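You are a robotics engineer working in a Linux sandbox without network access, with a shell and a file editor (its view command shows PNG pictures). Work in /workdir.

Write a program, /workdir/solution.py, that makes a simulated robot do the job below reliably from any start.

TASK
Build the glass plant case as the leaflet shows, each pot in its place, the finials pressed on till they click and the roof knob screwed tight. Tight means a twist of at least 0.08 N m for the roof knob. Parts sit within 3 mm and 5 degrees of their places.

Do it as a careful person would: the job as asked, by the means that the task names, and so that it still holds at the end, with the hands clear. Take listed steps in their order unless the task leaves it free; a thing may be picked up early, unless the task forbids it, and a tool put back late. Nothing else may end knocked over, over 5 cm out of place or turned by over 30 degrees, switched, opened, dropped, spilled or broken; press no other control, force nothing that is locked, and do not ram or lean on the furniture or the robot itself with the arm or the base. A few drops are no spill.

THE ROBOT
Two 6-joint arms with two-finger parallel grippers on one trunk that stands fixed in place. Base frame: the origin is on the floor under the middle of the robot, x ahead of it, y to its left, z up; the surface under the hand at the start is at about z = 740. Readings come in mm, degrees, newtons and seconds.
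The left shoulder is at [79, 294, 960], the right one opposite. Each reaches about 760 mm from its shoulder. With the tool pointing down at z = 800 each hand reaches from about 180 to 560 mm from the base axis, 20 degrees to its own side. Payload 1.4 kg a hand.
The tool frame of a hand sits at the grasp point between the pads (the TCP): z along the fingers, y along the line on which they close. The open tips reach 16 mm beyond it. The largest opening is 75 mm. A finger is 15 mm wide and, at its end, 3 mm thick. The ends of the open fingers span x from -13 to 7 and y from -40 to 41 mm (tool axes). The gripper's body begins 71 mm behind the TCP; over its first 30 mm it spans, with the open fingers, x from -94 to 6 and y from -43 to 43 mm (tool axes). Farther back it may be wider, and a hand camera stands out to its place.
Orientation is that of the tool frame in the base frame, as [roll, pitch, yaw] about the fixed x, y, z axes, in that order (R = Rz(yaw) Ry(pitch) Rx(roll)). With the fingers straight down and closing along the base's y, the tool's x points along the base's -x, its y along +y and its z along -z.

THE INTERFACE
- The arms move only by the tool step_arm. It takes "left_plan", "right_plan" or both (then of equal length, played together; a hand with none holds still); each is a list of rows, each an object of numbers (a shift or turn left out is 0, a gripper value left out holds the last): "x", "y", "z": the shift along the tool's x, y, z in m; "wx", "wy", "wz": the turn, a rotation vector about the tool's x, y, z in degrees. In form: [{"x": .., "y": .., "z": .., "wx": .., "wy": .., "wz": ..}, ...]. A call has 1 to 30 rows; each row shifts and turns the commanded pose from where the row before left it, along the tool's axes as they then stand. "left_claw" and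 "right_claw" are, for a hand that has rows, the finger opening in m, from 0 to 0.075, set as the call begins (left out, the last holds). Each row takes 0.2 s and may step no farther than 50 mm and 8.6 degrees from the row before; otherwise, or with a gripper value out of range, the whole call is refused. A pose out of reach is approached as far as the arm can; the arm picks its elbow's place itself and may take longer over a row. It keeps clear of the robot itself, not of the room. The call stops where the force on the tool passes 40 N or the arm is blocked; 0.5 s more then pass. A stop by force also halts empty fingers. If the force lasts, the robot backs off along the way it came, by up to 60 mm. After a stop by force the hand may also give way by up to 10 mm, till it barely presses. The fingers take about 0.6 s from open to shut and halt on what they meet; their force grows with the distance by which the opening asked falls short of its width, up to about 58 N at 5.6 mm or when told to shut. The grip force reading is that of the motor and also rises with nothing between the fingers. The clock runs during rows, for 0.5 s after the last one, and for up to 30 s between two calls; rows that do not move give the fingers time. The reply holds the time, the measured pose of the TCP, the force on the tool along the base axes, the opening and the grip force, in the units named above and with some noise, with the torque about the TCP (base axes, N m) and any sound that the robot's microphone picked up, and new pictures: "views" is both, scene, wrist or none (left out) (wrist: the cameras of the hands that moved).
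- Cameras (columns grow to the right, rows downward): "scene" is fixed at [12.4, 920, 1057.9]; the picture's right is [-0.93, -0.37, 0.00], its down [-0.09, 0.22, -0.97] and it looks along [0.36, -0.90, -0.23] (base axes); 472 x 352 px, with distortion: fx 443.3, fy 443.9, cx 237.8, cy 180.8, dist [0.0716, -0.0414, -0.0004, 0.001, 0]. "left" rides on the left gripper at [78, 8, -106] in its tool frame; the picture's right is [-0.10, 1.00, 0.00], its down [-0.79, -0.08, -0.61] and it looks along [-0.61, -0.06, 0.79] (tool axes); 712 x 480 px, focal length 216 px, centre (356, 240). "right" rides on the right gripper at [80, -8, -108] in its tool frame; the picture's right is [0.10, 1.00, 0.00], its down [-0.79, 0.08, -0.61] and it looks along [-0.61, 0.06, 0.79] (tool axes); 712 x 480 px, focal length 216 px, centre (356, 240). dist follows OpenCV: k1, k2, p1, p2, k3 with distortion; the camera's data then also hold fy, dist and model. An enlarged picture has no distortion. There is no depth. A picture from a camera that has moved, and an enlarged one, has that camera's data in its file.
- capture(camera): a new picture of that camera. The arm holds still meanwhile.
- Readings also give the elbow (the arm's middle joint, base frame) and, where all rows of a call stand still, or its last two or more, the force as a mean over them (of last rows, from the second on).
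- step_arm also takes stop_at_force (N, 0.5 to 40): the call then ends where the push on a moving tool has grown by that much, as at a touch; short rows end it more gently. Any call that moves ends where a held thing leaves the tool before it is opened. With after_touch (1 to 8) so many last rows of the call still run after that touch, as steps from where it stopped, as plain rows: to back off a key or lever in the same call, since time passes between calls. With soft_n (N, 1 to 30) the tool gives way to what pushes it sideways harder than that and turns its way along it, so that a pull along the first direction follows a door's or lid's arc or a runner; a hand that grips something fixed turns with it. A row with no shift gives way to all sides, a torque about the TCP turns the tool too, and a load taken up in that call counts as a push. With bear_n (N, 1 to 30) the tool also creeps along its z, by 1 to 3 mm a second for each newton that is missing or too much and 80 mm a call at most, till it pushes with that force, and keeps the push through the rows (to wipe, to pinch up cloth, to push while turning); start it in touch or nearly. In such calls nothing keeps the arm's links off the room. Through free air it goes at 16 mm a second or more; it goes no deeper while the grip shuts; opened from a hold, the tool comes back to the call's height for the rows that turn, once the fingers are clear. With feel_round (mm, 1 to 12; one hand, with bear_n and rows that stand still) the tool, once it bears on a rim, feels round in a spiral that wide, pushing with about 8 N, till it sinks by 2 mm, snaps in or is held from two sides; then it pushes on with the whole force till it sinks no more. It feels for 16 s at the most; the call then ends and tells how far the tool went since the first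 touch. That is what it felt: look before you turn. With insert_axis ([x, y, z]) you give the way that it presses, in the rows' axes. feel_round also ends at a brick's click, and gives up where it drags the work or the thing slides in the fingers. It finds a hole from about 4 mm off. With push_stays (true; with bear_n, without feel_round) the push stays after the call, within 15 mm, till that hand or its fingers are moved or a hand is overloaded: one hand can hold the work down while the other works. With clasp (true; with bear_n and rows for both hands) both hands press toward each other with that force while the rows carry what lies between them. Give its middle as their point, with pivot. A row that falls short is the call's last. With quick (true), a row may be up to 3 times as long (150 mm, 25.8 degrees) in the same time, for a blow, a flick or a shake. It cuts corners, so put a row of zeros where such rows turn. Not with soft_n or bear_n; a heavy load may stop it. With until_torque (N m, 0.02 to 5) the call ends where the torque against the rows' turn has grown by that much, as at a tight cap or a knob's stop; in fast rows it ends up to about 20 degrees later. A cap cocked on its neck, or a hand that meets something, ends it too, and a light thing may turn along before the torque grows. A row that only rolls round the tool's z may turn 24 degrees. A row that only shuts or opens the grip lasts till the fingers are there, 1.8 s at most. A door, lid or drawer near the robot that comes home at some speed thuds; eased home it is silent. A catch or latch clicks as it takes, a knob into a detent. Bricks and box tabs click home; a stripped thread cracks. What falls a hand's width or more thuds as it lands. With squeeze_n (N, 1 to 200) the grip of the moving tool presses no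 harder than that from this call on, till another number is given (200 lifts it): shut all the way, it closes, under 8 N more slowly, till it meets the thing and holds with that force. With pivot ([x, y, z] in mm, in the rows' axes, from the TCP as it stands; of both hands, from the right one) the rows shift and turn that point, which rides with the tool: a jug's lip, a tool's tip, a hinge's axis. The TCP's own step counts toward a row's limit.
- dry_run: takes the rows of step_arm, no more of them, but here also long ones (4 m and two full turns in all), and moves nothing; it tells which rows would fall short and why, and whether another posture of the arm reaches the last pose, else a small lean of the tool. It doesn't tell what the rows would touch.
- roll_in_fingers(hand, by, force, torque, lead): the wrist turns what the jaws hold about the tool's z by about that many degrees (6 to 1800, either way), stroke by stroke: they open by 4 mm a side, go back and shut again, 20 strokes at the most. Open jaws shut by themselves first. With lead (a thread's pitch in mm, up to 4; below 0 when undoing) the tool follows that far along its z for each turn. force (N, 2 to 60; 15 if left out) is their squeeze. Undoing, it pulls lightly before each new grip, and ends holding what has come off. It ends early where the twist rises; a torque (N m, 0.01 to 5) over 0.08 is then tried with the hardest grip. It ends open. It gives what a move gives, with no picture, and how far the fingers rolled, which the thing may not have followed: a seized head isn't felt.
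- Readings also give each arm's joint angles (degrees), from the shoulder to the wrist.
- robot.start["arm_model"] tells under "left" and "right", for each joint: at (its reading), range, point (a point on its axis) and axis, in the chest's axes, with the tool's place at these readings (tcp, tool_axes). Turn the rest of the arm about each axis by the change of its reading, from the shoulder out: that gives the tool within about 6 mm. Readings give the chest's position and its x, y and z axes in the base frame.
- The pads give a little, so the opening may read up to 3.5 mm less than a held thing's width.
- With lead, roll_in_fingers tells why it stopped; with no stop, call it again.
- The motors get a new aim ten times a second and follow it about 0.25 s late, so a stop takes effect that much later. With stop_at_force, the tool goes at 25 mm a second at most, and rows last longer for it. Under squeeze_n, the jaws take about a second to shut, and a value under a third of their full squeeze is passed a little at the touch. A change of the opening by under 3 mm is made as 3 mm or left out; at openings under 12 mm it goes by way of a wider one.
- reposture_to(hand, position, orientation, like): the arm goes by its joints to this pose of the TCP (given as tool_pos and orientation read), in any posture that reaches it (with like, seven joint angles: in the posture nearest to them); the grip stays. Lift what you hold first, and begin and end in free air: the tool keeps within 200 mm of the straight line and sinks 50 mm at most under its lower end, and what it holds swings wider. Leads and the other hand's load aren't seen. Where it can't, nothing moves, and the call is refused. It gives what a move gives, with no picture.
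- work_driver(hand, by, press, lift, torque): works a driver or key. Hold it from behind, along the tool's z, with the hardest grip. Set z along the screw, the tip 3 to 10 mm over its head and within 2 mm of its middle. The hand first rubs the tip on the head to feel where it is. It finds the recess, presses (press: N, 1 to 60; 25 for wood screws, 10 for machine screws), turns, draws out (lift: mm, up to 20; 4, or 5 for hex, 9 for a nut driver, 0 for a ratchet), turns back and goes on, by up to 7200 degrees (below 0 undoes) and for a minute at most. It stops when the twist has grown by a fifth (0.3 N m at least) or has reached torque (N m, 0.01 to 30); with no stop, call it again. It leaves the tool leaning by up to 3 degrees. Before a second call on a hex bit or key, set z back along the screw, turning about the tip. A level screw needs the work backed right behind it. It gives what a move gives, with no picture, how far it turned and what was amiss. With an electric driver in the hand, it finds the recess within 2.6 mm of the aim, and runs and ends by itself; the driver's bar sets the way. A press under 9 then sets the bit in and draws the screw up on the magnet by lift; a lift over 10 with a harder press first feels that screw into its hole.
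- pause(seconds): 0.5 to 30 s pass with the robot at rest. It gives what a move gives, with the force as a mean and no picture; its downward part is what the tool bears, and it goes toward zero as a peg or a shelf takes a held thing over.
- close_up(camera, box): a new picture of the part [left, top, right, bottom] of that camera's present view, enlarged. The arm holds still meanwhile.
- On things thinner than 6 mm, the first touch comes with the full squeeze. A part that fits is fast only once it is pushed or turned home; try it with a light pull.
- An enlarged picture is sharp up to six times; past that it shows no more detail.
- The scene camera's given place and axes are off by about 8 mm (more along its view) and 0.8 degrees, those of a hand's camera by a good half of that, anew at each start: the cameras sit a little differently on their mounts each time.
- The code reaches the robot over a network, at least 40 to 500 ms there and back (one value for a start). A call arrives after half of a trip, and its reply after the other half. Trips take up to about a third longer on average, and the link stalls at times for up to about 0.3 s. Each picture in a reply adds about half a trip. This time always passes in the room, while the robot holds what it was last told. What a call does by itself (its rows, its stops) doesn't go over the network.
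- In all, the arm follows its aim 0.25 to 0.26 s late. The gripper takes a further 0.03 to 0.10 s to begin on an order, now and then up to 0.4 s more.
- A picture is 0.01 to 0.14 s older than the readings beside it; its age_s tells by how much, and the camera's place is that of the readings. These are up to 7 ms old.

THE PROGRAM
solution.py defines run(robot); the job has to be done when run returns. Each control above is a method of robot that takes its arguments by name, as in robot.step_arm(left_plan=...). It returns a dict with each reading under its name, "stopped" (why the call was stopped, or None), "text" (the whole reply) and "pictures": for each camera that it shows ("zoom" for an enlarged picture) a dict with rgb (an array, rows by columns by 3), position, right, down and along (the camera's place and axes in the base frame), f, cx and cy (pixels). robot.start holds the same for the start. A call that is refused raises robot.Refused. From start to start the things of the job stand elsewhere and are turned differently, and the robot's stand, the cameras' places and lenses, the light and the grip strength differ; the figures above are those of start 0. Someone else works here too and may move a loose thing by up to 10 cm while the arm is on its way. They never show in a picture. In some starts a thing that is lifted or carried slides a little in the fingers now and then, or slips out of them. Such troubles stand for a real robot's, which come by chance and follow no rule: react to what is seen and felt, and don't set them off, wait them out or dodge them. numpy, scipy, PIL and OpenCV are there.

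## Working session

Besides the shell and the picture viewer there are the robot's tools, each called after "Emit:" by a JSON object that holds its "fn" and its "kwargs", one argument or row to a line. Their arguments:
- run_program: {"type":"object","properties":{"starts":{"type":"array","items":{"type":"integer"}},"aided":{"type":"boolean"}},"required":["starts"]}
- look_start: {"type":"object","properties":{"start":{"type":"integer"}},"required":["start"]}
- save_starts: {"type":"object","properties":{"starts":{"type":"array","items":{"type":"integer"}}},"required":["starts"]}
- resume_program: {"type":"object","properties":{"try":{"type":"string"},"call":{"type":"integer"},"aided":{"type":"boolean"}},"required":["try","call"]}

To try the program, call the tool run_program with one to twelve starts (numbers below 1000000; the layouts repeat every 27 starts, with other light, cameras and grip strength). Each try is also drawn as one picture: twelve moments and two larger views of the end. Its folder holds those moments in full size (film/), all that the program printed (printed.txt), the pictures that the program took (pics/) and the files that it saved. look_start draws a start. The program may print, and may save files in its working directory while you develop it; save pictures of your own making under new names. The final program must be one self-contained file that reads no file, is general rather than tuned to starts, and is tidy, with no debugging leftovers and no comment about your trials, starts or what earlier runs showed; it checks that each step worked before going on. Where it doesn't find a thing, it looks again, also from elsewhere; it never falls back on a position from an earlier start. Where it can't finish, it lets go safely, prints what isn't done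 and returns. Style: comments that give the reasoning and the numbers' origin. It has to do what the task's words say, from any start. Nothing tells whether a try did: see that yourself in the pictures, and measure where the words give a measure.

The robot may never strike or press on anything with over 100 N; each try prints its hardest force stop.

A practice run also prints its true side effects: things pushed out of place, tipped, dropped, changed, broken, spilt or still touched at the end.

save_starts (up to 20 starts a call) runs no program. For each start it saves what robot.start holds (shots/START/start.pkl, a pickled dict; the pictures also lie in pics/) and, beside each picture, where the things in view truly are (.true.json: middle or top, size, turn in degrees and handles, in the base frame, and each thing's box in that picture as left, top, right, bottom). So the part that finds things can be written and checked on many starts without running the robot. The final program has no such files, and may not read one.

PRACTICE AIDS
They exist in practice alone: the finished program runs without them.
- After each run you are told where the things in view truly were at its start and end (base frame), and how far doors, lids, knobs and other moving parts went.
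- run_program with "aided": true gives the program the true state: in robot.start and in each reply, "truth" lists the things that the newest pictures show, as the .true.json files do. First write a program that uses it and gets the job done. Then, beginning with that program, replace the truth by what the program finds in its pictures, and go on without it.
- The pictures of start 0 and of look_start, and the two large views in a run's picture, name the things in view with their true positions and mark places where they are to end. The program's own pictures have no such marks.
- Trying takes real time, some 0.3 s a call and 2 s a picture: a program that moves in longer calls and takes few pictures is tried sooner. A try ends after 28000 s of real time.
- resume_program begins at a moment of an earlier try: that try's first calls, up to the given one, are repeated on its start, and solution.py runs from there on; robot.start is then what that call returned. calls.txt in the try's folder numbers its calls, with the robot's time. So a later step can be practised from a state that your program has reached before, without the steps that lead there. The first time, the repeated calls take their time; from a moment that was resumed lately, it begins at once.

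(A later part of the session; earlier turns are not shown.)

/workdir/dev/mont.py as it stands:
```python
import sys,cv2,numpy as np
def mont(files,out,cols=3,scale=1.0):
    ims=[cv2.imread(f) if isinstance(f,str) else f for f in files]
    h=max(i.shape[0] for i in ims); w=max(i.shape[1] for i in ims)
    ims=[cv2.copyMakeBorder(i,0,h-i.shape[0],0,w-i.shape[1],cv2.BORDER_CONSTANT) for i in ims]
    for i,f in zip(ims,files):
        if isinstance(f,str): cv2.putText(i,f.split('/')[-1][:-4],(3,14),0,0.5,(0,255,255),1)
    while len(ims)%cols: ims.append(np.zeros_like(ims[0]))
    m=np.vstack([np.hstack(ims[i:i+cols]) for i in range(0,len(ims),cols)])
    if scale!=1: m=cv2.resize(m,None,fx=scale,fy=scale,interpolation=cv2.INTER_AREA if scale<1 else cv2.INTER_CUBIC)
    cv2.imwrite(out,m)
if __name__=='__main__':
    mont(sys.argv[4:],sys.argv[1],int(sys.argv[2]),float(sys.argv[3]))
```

View /tmp/k.png

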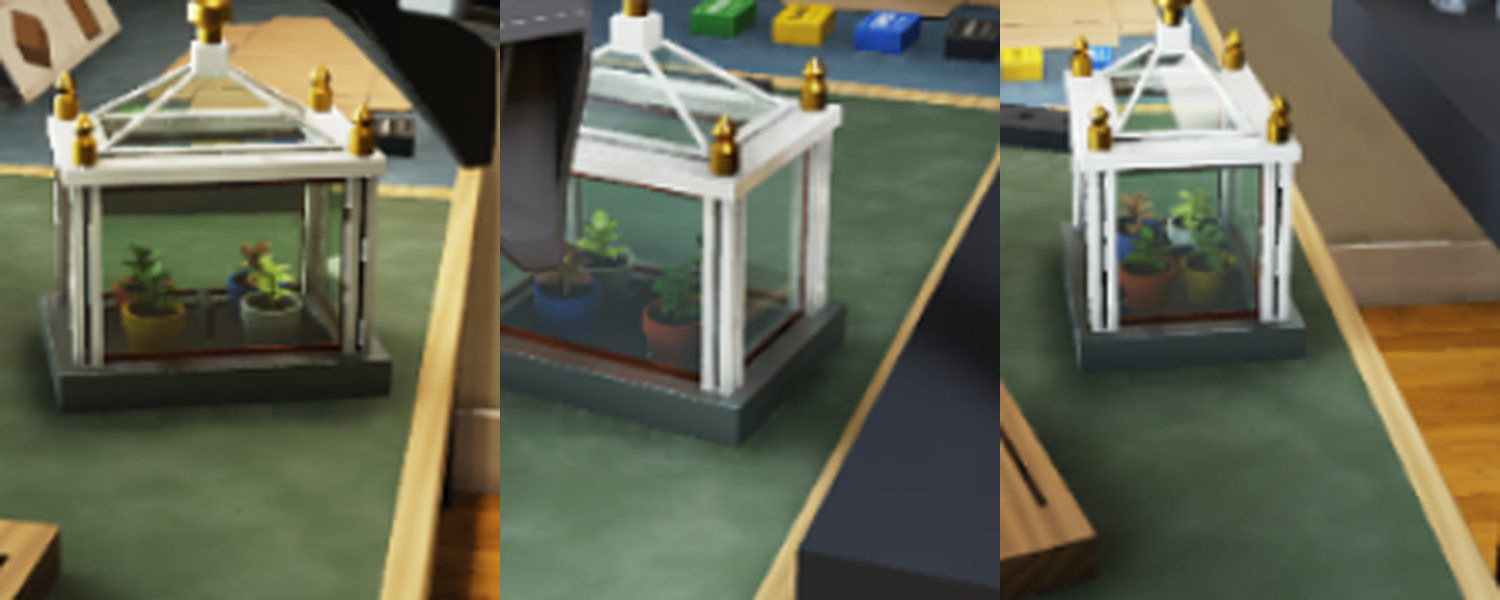

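Emit:
{"fn": "run_program", "kwargs": {
  "starts": [165,166,170,174,175,177,178,179]
}}

```text
start 165: the program ran to its end; ended at 1277 s after 743 calls; force stops 0; side effects: none; picture: runs/079_start165/film.png
truly, at the start (base frame, mm): case plinth middle [337.0, 0.0, 752.0], turned -90.0 degrees; pot grid middle [256.0, 202.0, 758.0], turned 117.0 degrees; orange thumb pot middle [266.0, 353.0, 773.0], turned -4.0 degrees; blue thumb pot middle [333.0, 416.0, 773.0], turned -17.0 degrees; yellow thumb pot middle [218.0, 415.0, 773.0], turned -28.0 degrees; white thumb pot middle [439.0, 394.0, 773.0], turned 33.0 degrees; corner post middle [454.0, -349.0, 819.0], turned -102.0 degrees; corner post middle [499.0, -358.0, 819.0], turned -102.0 degrees; corner post middle [544.0, -368.0, 819.0], turned -102.0 degrees; corner post middle [589.0, -377.0, 819.0], turned -102.0 degrees; short pane middle [401.0, 241.0, 799.0], turned -96.0 degrees; short pane middle [437.0, 237.0, 799.0], turned -96.0 degrees; long pane middle [473.0, 234.0, 799.0], turned -96.0 degrees; long pane middle [509.0, 230.0, 799.0], turned -96.0 degrees; top frame middle [266.0, -230.0, 745.0], turned -94.0 degrees; glazed roof middle [432.0, -225.0, 775.0], turned -90.0 degrees
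truly, at the end (base frame, mm): case plinth middle [337.0, 0.0, 752.0], turned -90.0 degrees; pot grid middle [336.0, -1.0, 764.0], turned 90.0 degrees; orange thumb pot middle [358.0, 35.0, 779.0], turned 103.0 degrees; blue thumb pot middle [358.0, -36.0, 779.0], turned -135.0 degrees; yellow thumb pot middle [315.0, 36.0, 779.0], turned -42.0 degrees; white thumb pot middle [315.0, -36.0, 779.0], turned -137.0 degrees; corner post middle [392.0, 80.0, 821.0], turned 0.0 degrees; corner post middle [282.0, 80.0, 821.0], turned -1.0 degrees; corner post middle [392.0, -80.0, 821.0], turned -90.0 degrees; corner post middle [282.0, -80.0, 821.0], turned 0.0 degrees; short pane middle [338.0, 80.0, 818.0], turned 0.0 degrees; short pane middle [337.0, -80.0, 818.0], turned 0.0 degrees; long pane middle [282.0, -1.0, 818.0], turned -90.0 degrees; long pane middle [392.0, -1.0, 818.0], turned -90.0 degrees; top frame middle [337.0, 0.0, 879.0], turned 89.0 degrees; glazed roof middle [337.0, -1.0, 912.0], turned -91.0 degrees
The pane needs another try: the pane does not sit in its place.
The knob holds a twist of 0.41 N m.
The case is built.

start 166: the program ran to its end; ended at 1513 s after 860 calls; force stops 0; side effects: none; picture: runs/079_start166/film.png
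truly, at the start (base frame, mm): case plinth middle [537.0, 69.0, 752.0], turned -41.0 degrees; pot grid middle [377.0, 344.0, 758.0], turned 21.0 degrees; orange thumb pot middle [644.0, 506.0, 773.0], turned 19.0 degrees; blue thumb pot middle [361.0, 463.0, 773.0], turned -173.0 degrees; yellow thumb pot middle [324.0, 181.0, 773.0], turned 20.0 degrees; white thumb pot middle [429.0, 550.0, 773.0], turned -4.0 degrees; corner post middle [456.0, -308.0, 819.0], turned -94.0 degrees; corner post middle [502.0, -311.0, 819.0], turned -94.0 degrees; corner post middle [547.0, -315.0, 819.0], turned -94.0 degrees; corner post middle [593.0, -318.0, 819.0], turned -94.0 degrees; short pane middle [530.0, 362.0, 799.0], turned -96.0 degrees; short pane middle [566.0, 358.0, 799.0], turned -96.0 degrees; long pane middle [602.0, 354.0, 799.0], turned -96.0 degrees; long pane middle [638.0, 351.0, 799.0], turned -96.0 degrees; top frame middle [324.0, -92.0, 745.0], turned -94.0 degrees; glazed roof middle [523.0, -138.0, 775.0], turned 2.0 degrees
truly, at the end (base frame, mm): case plinth middle [397.0, 71.0, 752.0], turned -5.0 degrees; pot grid middle [398.0, 72.0, 764.0], turned -5.0 degrees; orange thumb pot middle [363.0, 96.0, 779.0], turned -122.0 degrees; blue thumb pot middle [437.0, 90.0, 779.0], turned -113.0 degrees; yellow thumb pot middle [360.0, 53.0, 779.0], turned -161.0 degrees; white thumb pot middle [432.0, 47.0, 779.0], turned -6.0 degrees; corner post middle [481.0, 120.0, 821.0], turned -5.0 degrees; corner post middle [472.0, 10.0, 821.0], turned -95.0 degrees; corner post middle [322.0, 133.0, 821.0], turned -5.0 degrees; corner post middle [313.0, 23.0, 821.0], turned -5.0 degrees; short pane middle [318.0, 79.0, 818.0], turned 85.0 degrees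; short pane middle [477.0, 65.0, 818.0], turned 85.0 degrees; long pane middle [403.0, 126.0, 818.0], turned 175.0 degrees; long pane middle [393.0, 17.0, 818.0], turned 175.0 degrees; top frame middle [397.0, 71.0, 879.0], turned 175.0 degrees; glazed roof middle [398.0, 70.0, 912.0], turned -5.0 degrees
The knob needs another try: the right hand lost its load.
The knob needs another try: no free way for the left arm.
The knob needs another try: the knob is not where it was expected.
The knob needs another try: the knob is not where it was expected.
The knob needs another try: the knob is not where it was expected.
The frame needs another try: no hand can carry the frame.
The frame needs another try: no hand can carry the frame.
The frame needs another try: no hand can carry the frame.
The knob needs another try: no free way for the left arm.
The knob needs another try: no free way for the left arm.
The knob needs another try: the knob is not where it was expected.
The knob needs another try: no free way for the left arm.
The knob needs another try: the knob is not where it was expected.
Stopped: the knob is not where it was expected. Not done: the knob.

start 170: the program ran to its end; ended at 1226 s after 720 calls; force stops 0; side effects: none; picture: runs/079_start170/film.png
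truly, at the start (base frame, mm): case plinth middle [446.0, -45.0, 752.0], turned 29.0 degrees; pot grid middle [229.0, 85.0, 758.0], turned -54.0 degrees; orange thumb pot middle [403.0, 363.0, 773.0], turned 24.0 degrees; blue thumb pot middle [244.0, 250.0, 773.0], turned -93.0 degrees; yellow thumb pot middle [333.0, 304.0, 773.0], turned 179.0 degrees; white thumb pot middle [236.0, 392.0, 773.0], turned 154.0 degrees; corner post middle [355.0, -482.0, 819.0], turned -87.0 degrees; corner post middle [401.0, -480.0, 819.0], turned -87.0 degrees; corner post middle [447.0, -477.0, 819.0], turned -87.0 degrees; corner post middle [493.0, -475.0, 819.0], turned -87.0 degrees; short pane middle [405.0, 191.0, 799.0], turned -96.0 degrees; short pane middle [441.0, 187.0, 799.0], turned -96.0 degrees; long pane middle [477.0, 184.0, 799.0], turned -96.0 degrees; long pane middle [513.0, 180.0, 799.0], turned -96.0 degrees; top frame middle [274.0, -323.0, 745.0], turned -83.0 degrees; glazed roof middle [455.0, -270.0, 775.0], turned 163.0 degrees
truly, at the end (base frame, mm): case plinth middle [357.0, -32.0, 752.0], turned 5.0 degrees; pot grid middle [357.0, -33.0, 764.0], turned -175.0 degrees; orange thumb pot middle [395.0, -52.0, 779.0], turned -25.0 degrees; blue thumb pot middle [322.0, -57.0, 779.0], turned 157.0 degrees; yellow thumb pot middle [392.0, -7.0, 779.0], turned 161.0 degrees; white thumb pot middle [319.0, -15.0, 779.0], turned 106.0 degrees; corner post middle [432.0, 29.0, 821.0], turned -85.0 degrees; corner post middle [273.0, 16.0, 821.0], turned 5.0 degrees; corner post middle [282.0, -93.0, 821.0], turned -85.0 degrees; short pane middle [277.0, -38.0, 818.0], turned -86.0 degrees; short pane middle [437.0, -26.0, 818.0], turned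 -85.0 degrees; long pane middle [353.0, 23.0, 818.0], turned 4.0 degrees; long pane middle [362.0, -87.0, 818.0], turned 4.0 degrees; top frame middle [357.0, -32.0, 879.0], turned 4.0 degrees; glazed roof middle [357.0, -32.0, 912.0], turned -177.0 degrees; finial middle [273.0, 16.0, 899.0], turned 130.0 degrees
The knob holds a twist of 0.31 N m.
The case is built.

start 174: the program ran to its end; ended at 1396 s after 803 calls; force stops 1, the hardest at 45 N; side effects: none; picture: runs/079_start174/film.png
truly, at the start (base frame, mm): case plinth middle [518.0, 95.0, 752.0], turned -36.0 degrees; pot grid middle [530.0, 540.0, 758.0], turned 105.0 degrees; orange thumb pot middle [349.0, 275.0, 773.0], turned -55.0 degrees; blue thumb pot middle [426.0, 321.0, 773.0], turned -62.0 degrees; yellow thumb pot middle [421.0, 390.0, 773.0], turned 174.0 degrees; white thumb pot middle [372.0, 498.0, 773.0], turned 0.0 degrees; corner post middle [451.0, -349.0, 819.0], turned -69.0 degrees; corner post middle [494.0, -332.0, 819.0], turned -69.0 degrees; corner post middle [537.0, -316.0, 819.0], turned -69.0 degrees; corner post middle [580.0, -299.0, 819.0], turned -69.0 degrees; short pane middle [577.0, 350.0, 799.0], turned -107.0 degrees; short pane middle [612.0, 339.0, 799.0], turned -107.0 degrees; long pane middle [646.0, 329.0, 799.0], turned -107.0 degrees; long pane middle [680.0, 318.0, 799.0], turned -107.0 degrees; top frame middle [542.0, -143.0, 745.0], turned 93.0 degrees; glazed roof middle [755.0, -252.0, 775.0], turned -38.0 degrees
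truly, at the end (base frame, mm): case plinth middle [430.0, 75.0, 752.0], turned -75.0 degrees; pot grid middle [431.0, 76.0, 764.0], turned 105.0 degrees; orange thumb pot middle [442.0, 116.0, 779.0], turned -95.0 degrees; blue thumb pot middle [462.0, 47.0, 779.0], turned -12.0 degrees; yellow thumb pot middle [400.0, 104.0, 779.0], turned 89.0 degrees; white thumb pot middle [420.0, 34.0, 779.0], turned -84.0 degrees; corner post middle [463.0, 166.0, 821.0], turned -75.0 degrees; corner post middle [504.0, 12.0, 821.0], turned -75.0 degrees; corner post middle [357.0, 138.0, 821.0], turned -75.0 degrees; corner post middle [398.0, -17.0, 821.0], turned -75.0 degrees; short pane middle [410.0, 152.0, 818.0], turned -166.0 degrees; short pane middle [451.0, -2.0, 818.0], turned -165.0 degrees; long pane middle [377.0, 60.0, 818.0], turned 105.0 degrees; long pane middle [484.0, 88.0, 818.0], turned 104.0 degrees; top frame middle [430.0, 75.0, 879.0], turned 104.0 degrees; glazed roof middle [430.0, 74.0, 913.0], turned -76.0 degrees
The pane needs another try: the fingers could not get round the pane.
The finial needs another try: the fingers could not get round the finial.
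The finial needs another try: the fingers could not get round the finial.
The knob holds a twist of 0.30 N m.
The case is built.

start 175: the program ran to its end; ended at 1334 s after 793 calls; force stops 0; side effects: none; picture: runs/079_start175/film.png
truly, at the start (base frame, mm): case plinth middle [456.0, 112.0, 752.0], turned -1.0 degrees; pot grid middle [372.0, 305.0, 758.0], turned -82.0 degrees; orange thumb pot middle [300.0, 425.0, 773.0], turned 100.0 degrees; blue thumb pot middle [496.0, 382.0, 773.0], turned -92.0 degrees; yellow thumb pot middle [311.0, 116.0, 773.0], turned -12.0 degrees; white thumb pot middle [576.0, 514.0, 773.0], turned 157.0 degrees; corner post middle [396.0, -285.0, 819.0], turned -84.0 degrees; corner post middle [442.0, -281.0, 819.0], turned -84.0 degrees; corner post middle [488.0, -276.0, 819.0], turned -84.0 degrees; corner post middle [534.0, -272.0, 819.0], turned -84.0 degrees; short pane middle [550.0, 295.0, 799.0], turned -90.0 degrees; short pane middle [586.0, 294.0, 799.0], turned -90.0 degrees; long pane middle [622.0, 294.0, 799.0], turned -90.0 degrees; long pane middle [658.0, 294.0, 799.0], turned -90.0 degrees; top frame middle [388.0, -132.0, 745.0], turned -90.0 degrees; glazed roof middle [538.0, -127.0, 775.0], turned 77.0 degrees
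truly, at the end (base frame, mm): case plinth middle [391.0, 81.0, 752.0], turned -3.0 degrees; pot grid middle [391.0, 81.0, 764.0], turned 177.0 degrees; orange thumb pot middle [356.0, 105.0, 779.0], turned -34.0 degrees; blue thumb pot middle [428.0, 101.0, 779.0], turned -120.0 degrees; yellow thumb pot middle [355.0, 60.0, 779.0], turned -71.0 degrees; white thumb pot middle [425.0, 57.0, 779.0], turned 24.0 degrees; corner post middle [473.0, 132.0, 821.0], turned -2.0 degrees; corner post middle [468.0, 22.0, 821.0], turned -92.0 degrees; corner post middle [313.0, 139.0, 821.0], turned -2.0 degrees; corner post middle [308.0, 29.0, 821.0], turned -2.0 degrees; short pane middle [311.0, 85.0, 818.0], turned 87.0 degrees; short pane middle [471.0, 78.0, 818.0], turned -93.0 degrees; long pane middle [394.0, 136.0, 818.0], turned -3.0 degrees; long pane middle [389.0, 26.0, 818.0], turned 177.0 degrees; top frame middle [391.0, 81.0, 879.0], turned -3.0 degrees; glazed roof middle [391.0, 81.0, 912.0], turned 176.0 degrees
The knob holds a twist of 0.30 N m.
The case is built.

start 177: the program ran to its end; ended at 1255 s after 782 calls; force stops 0; side effects: none; picture: runs/079_start177/film.png
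truly, at the start (base frame, mm): case plinth middle [422.0, -113.0, 752.0], turned -96.0 degrees; pot grid middle [367.0, 92.0, 758.0], turned 169.0 degrees; orange thumb pot middle [379.0, 247.0, 773.0], turned 76.0 degrees; blue thumb pot middle [411.0, 385.0, 773.0], turned -116.0 degrees; yellow thumb pot middle [432.0, 306.0, 773.0], turned 84.0 degrees; white thumb pot middle [710.0, 173.0, 773.0], turned -107.0 degrees; corner post middle [468.0, -485.0, 819.0], turned -90.0 degrees; corner post middle [514.0, -485.0, 819.0], turned -90.0 degrees; corner post middle [560.0, -485.0, 819.0], turned -90.0 degrees; corner post middle [606.0, -485.0, 819.0], turned -90.0 degrees; short pane middle [491.0, 141.0, 799.0], turned -83.0 degrees; short pane middle [527.0, 145.0, 799.0], turned -83.0 degrees; long pane middle [563.0, 150.0, 799.0], turned -83.0 degrees; long pane middle [598.0, 154.0, 799.0], turned -83.0 degrees; top frame middle [379.0, -340.0, 745.0], turned -95.0 degrees; glazed roof middle [554.0, -313.0, 775.0], turned 94.0 degrees
truly, at the end (base frame, mm): case plinth middle [422.0, -113.0, 752.0], turned -96.0 degrees; pot grid middle [422.0, -112.0, 764.0], turned 84.0 degrees; orange thumb pot middle [447.0, -79.0, 779.0], turned -33.0 degrees; blue thumb pot middle [441.0, -151.0, 779.0], turned 166.0 degrees; yellow thumb pot middle [404.0, -75.0, 779.0], turned -6.0 degrees; white thumb pot middle [397.0, -145.0, 779.0], turned -66.0 degrees; corner post middle [485.0, -39.0, 821.0], turned -96.0 degrees; corner post middle [376.0, -27.0, 821.0], turned -6.0 degrees; corner post middle [468.0, -198.0, 821.0], turned -96.0 degrees; corner post middle [358.0, -186.0, 821.0], turned -6.0 degrees; short pane middle [432.0, -33.0, 818.0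], turned -6.0 degrees; short pane middle [413.0, -193.0, 818.0], turned 174.0 degrees; long pane middle [367.0, -106.0, 818.0], turned -97.0 degrees; long pane middle [477.0, -118.0, 818.0], turned -97.0 degrees; top frame middle [422.0, -113.0, 879.0], turned -97.0 degrees; glazed roof middle [422.0, -113.0, 912.0], turned 82.0 degrees
The pane needs another try: the fingers did not close well on the pane.
The knob holds a twist of 0.36 N m.
The case is built.

start 178: the program ran to its end; ended at 1141 s after 677 calls; force stops 0; side effects: none; picture: runs/079_start178/film.png
truly, at the start (base frame, mm): case plinth middle [365.0, -16.0, 752.0], turned -89.0 degrees; pot grid middle [243.0, 233.0, 758.0], turned 50.0 degrees; orange thumb pot middle [466.0, 451.0, 773.0], turned 154.0 degrees; blue thumb pot middle [337.0, 400.0, 773.0], turned 71.0 degrees; yellow thumb pot middle [421.0, 382.0, 773.0], turned -56.0 degrees; white thumb pot middle [212.0, 429.0, 773.0], turned 74.0 degrees; corner post middle [276.0, -426.0, 819.0], turned -76.0 degrees; corner post middle [321.0, -415.0, 819.0], turned -76.0 degrees; corner post middle [365.0, -404.0, 819.0], turned -76.0 degrees; corner post middle [410.0, -393.0, 819.0], turned -76.0 degrees; short pane middle [363.0, 202.0, 799.0], turned -95.0 degrees; short pane middle [399.0, 199.0, 799.0], turned -95.0 degrees; long pane middle [435.0, 196.0, 799.0], turned -95.0 degrees; long pane middle [471.0, 193.0, 799.0], turned -95.0 degrees; top frame middle [271.0, -243.0, 745.0], turned -90.0 degrees; glazed roof middle [526.0, -112.0, 775.0], turned 87.0 degrees
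truly, at the end (base frame, mm): case plinth middle [365.0, -16.0, 752.0], turned -89.0 degrees; pot grid middle [365.0, -16.0, 764.0], turned 91.0 degrees; orange thumb pot middle [387.0, 21.0, 779.0], turned 101.0 degrees; blue thumb pot middle [388.0, -51.0, 779.0], turned 75.0 degrees; yellow thumb pot middle [343.0, 19.0, 779.0], turned -51.0 degrees; white thumb pot middle [344.0, -52.0, 779.0], turned -82.0 degrees; corner post middle [418.0, 65.0, 821.0], turned -89.0 degrees; corner post middle [308.0, 63.0, 821.0], turned 1.0 degrees; corner post middle [422.0, -95.0, 821.0], turned -89.0 degrees; corner post middle [312.0, -97.0, 821.0], turned -89.0 degrees; short pane middle [364.0, 64.0, 818.0], turned 1.0 degrees; short pane middle [367.0, -96.0, 818.0], turned 1.0 degrees; long pane middle [310.0, -17.0, 818.0], turned -89.0 degrees; long pane middle [420.0, -15.0, 818.0], turned -89.0 degrees; top frame middle [365.0, -16.0, 879.0], turned 91.0 degrees; glazed roof middle [365.0, -16.0, 912.0], turned 90.0 degrees
The finial needs another try: the fingers could not get round the finial.
The knob needs another try: the fingers could not get round the knob.
The knob holds a twist of 0.35 N m.
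The case is built.

start 179: the program ran to its end; ended at 1586 s after 855 calls; force stops 1, the hardest at 45 N; side effects: none; picture: runs/079_start179/film.png
truly, at the start (base frame, mm): case plinth middle [360.0, 42.0, 752.0], turned -101.0 degrees; pot grid middle [264.0, 245.0, 758.0], turned -87.0 degrees; orange thumb pot middle [221.0, 121.0, 773.0], turned 92.0 degrees; blue thumb pot middle [584.0, 462.0, 773.0], turned 129.0 degrees; yellow thumb pot middle [380.0, 324.0, 773.0], turned 175.0 degrees; white thumb pot middle [290.0, 390.0, 773.0], turned -100.0 degrees; corner post middle [465.0, -279.0, 819.0], turned -87.0 degrees; corner post middle [511.0, -276.0, 819.0], turned -87.0 degrees; corner post middle [557.0, -274.0, 819.0], turned -87.0 degrees; corner post middle [603.0, -272.0, 819.0], turned -87.0 degrees; short pane middle [446.0, 328.0, 799.0], turned -95.0 degrees; short pane middle [482.0, 325.0, 799.0], turned -95.0 degrees; long pane middle [518.0, 321.0, 799.0], turned -95.0 degrees; long pane middle [553.0, 318.0, 799.0], turned -95.0 degrees; top frame middle [345.0, -227.0, 745.0], turned -91.0 degrees; glazed roof middle [539.0, -137.0, 775.0], turned 91.0 degrees
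truly, at the end (base frame, mm): case plinth middle [360.0, 42.0, 752.0], turned -101.0 degrees; pot grid middle [361.0, 42.0, 764.0], turned -100.0 degrees; orange thumb pot middle [389.0, 73.0, 779.0], turned -66.0 degrees; blue thumb pot middle [375.0, 2.0, 779.0], turned 77.0 degrees; yellow thumb pot middle [346.0, 81.0, 779.0], turned 117.0 degrees; white thumb pot middle [333.0, 10.0, 779.0], turned 51.0 degrees; corner post middle [429.0, 111.0, 821.0], turned -11.0 degrees; corner post middle [321.0, 131.0, 821.0], turned -11.0 degrees; corner post middle [400.0, -47.0, 821.0], turned -10.0 degrees; corner post middle [291.0, -27.0, 821.0], turned -10.0 degrees; short pane middle [376.0, 120.0, 818.0], turned 170.0 degrees; short pane middle [347.0, -37.0, 818.0], turned 170.0 degrees; long pane middle [307.0, 52.0, 818.0], turned 80.0 degrees; long pane middle [415.0, 32.0, 818.0], turned 79.0 degrees; top frame middle [360.0, 42.0, 879.0], turned -101.0 degrees; glazed roof middle [370.0, 26.0, 897.0], turned 56.0 degrees
The knob needs another try: the knob does not go in.
The knob needs another try: the knob does not go in.
The knob needs another try: the left hand lost its load.
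Stopped: the knob was not found. Not done: the knob.
```

View /workdir/runs/079_start179/film.png

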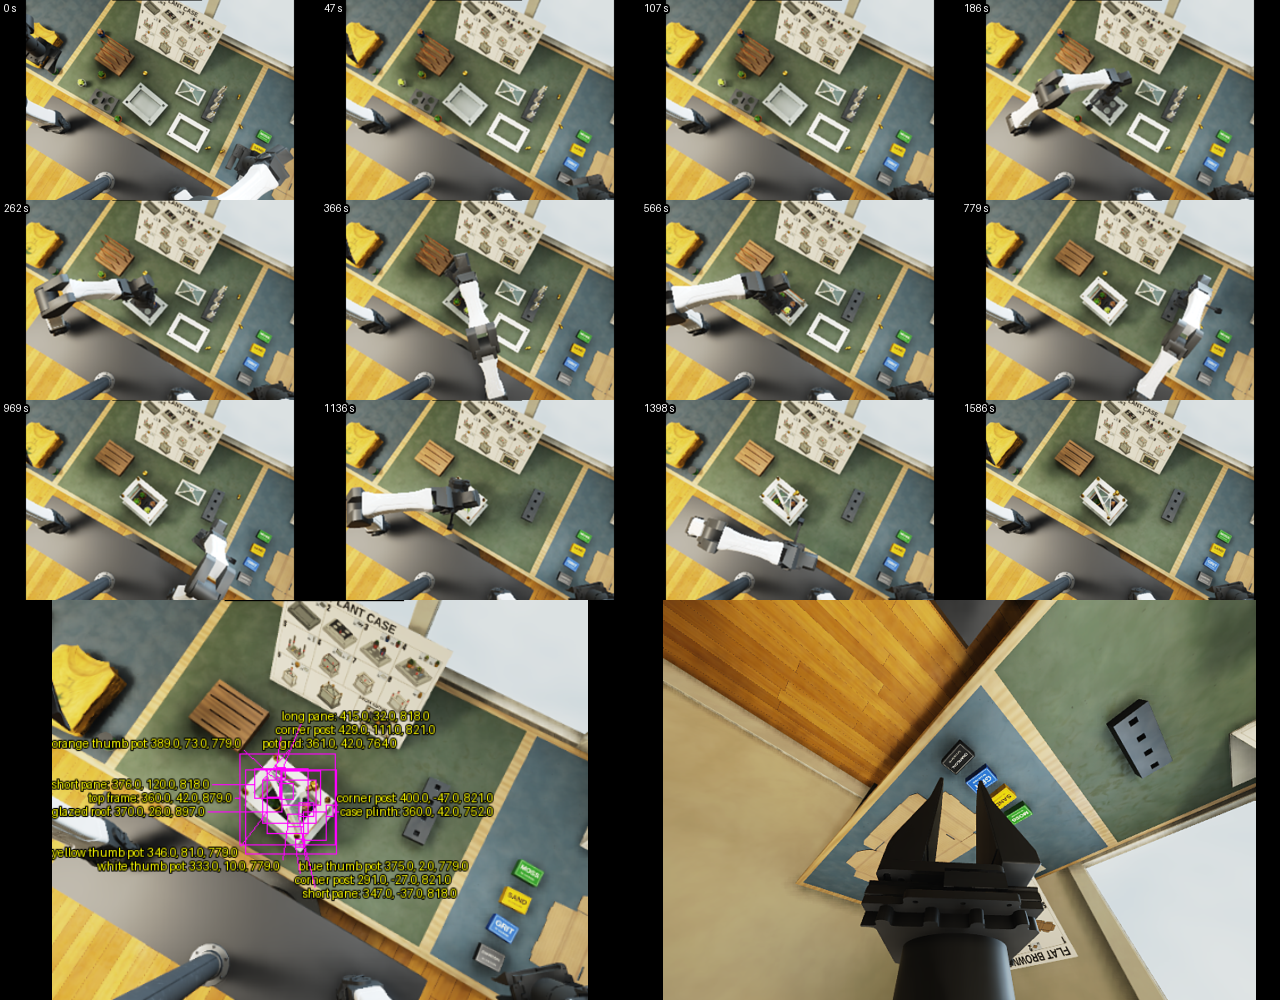

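```bash
cd /workdir && cd dev && f=$(ls ../runs/079_start179/pics/*zoom.png | tail -n 36 | head -n 24); python3 mont.py /tmp/a.png 6 0.45 $f; f=$(ls ../runs/079_start166/pics/*zoom.png | tail -n 36); python3 mont.py /tmp/b.png 6 0.45 $f; ls ../runs/079_start179/pics/*zoom.png | tail -n 36 | xargs -n1 basename | tr '\n' ' '
```

```text
819_zoom.png 827_zoom.png 828_zoom.png 834_zoom.png 836_zoom.png 838_zoom.png 840_zoom.png 842_zoom.png 844_zoom.png 846_zoom.png 848_zoom.png 851_zoom.png 853_zoom.png 855_zoom.png 857_zoom.png 860_zoom.png 863_zoom.png 866_zoom.png 869_zoom.png 871_zoom.png 873_zoom.png 875_zoom.png 879_zoom.png 882_zoom.png 885_zoom.png 887_zoom.png 890_zoom.png 892_zoom.png 895_zoom.png 898_zoom.png 900_zoom.png 902_zoom.png 904_zoom.png 908_zoom.png 911_zoom.png 913_zoom.png 
```

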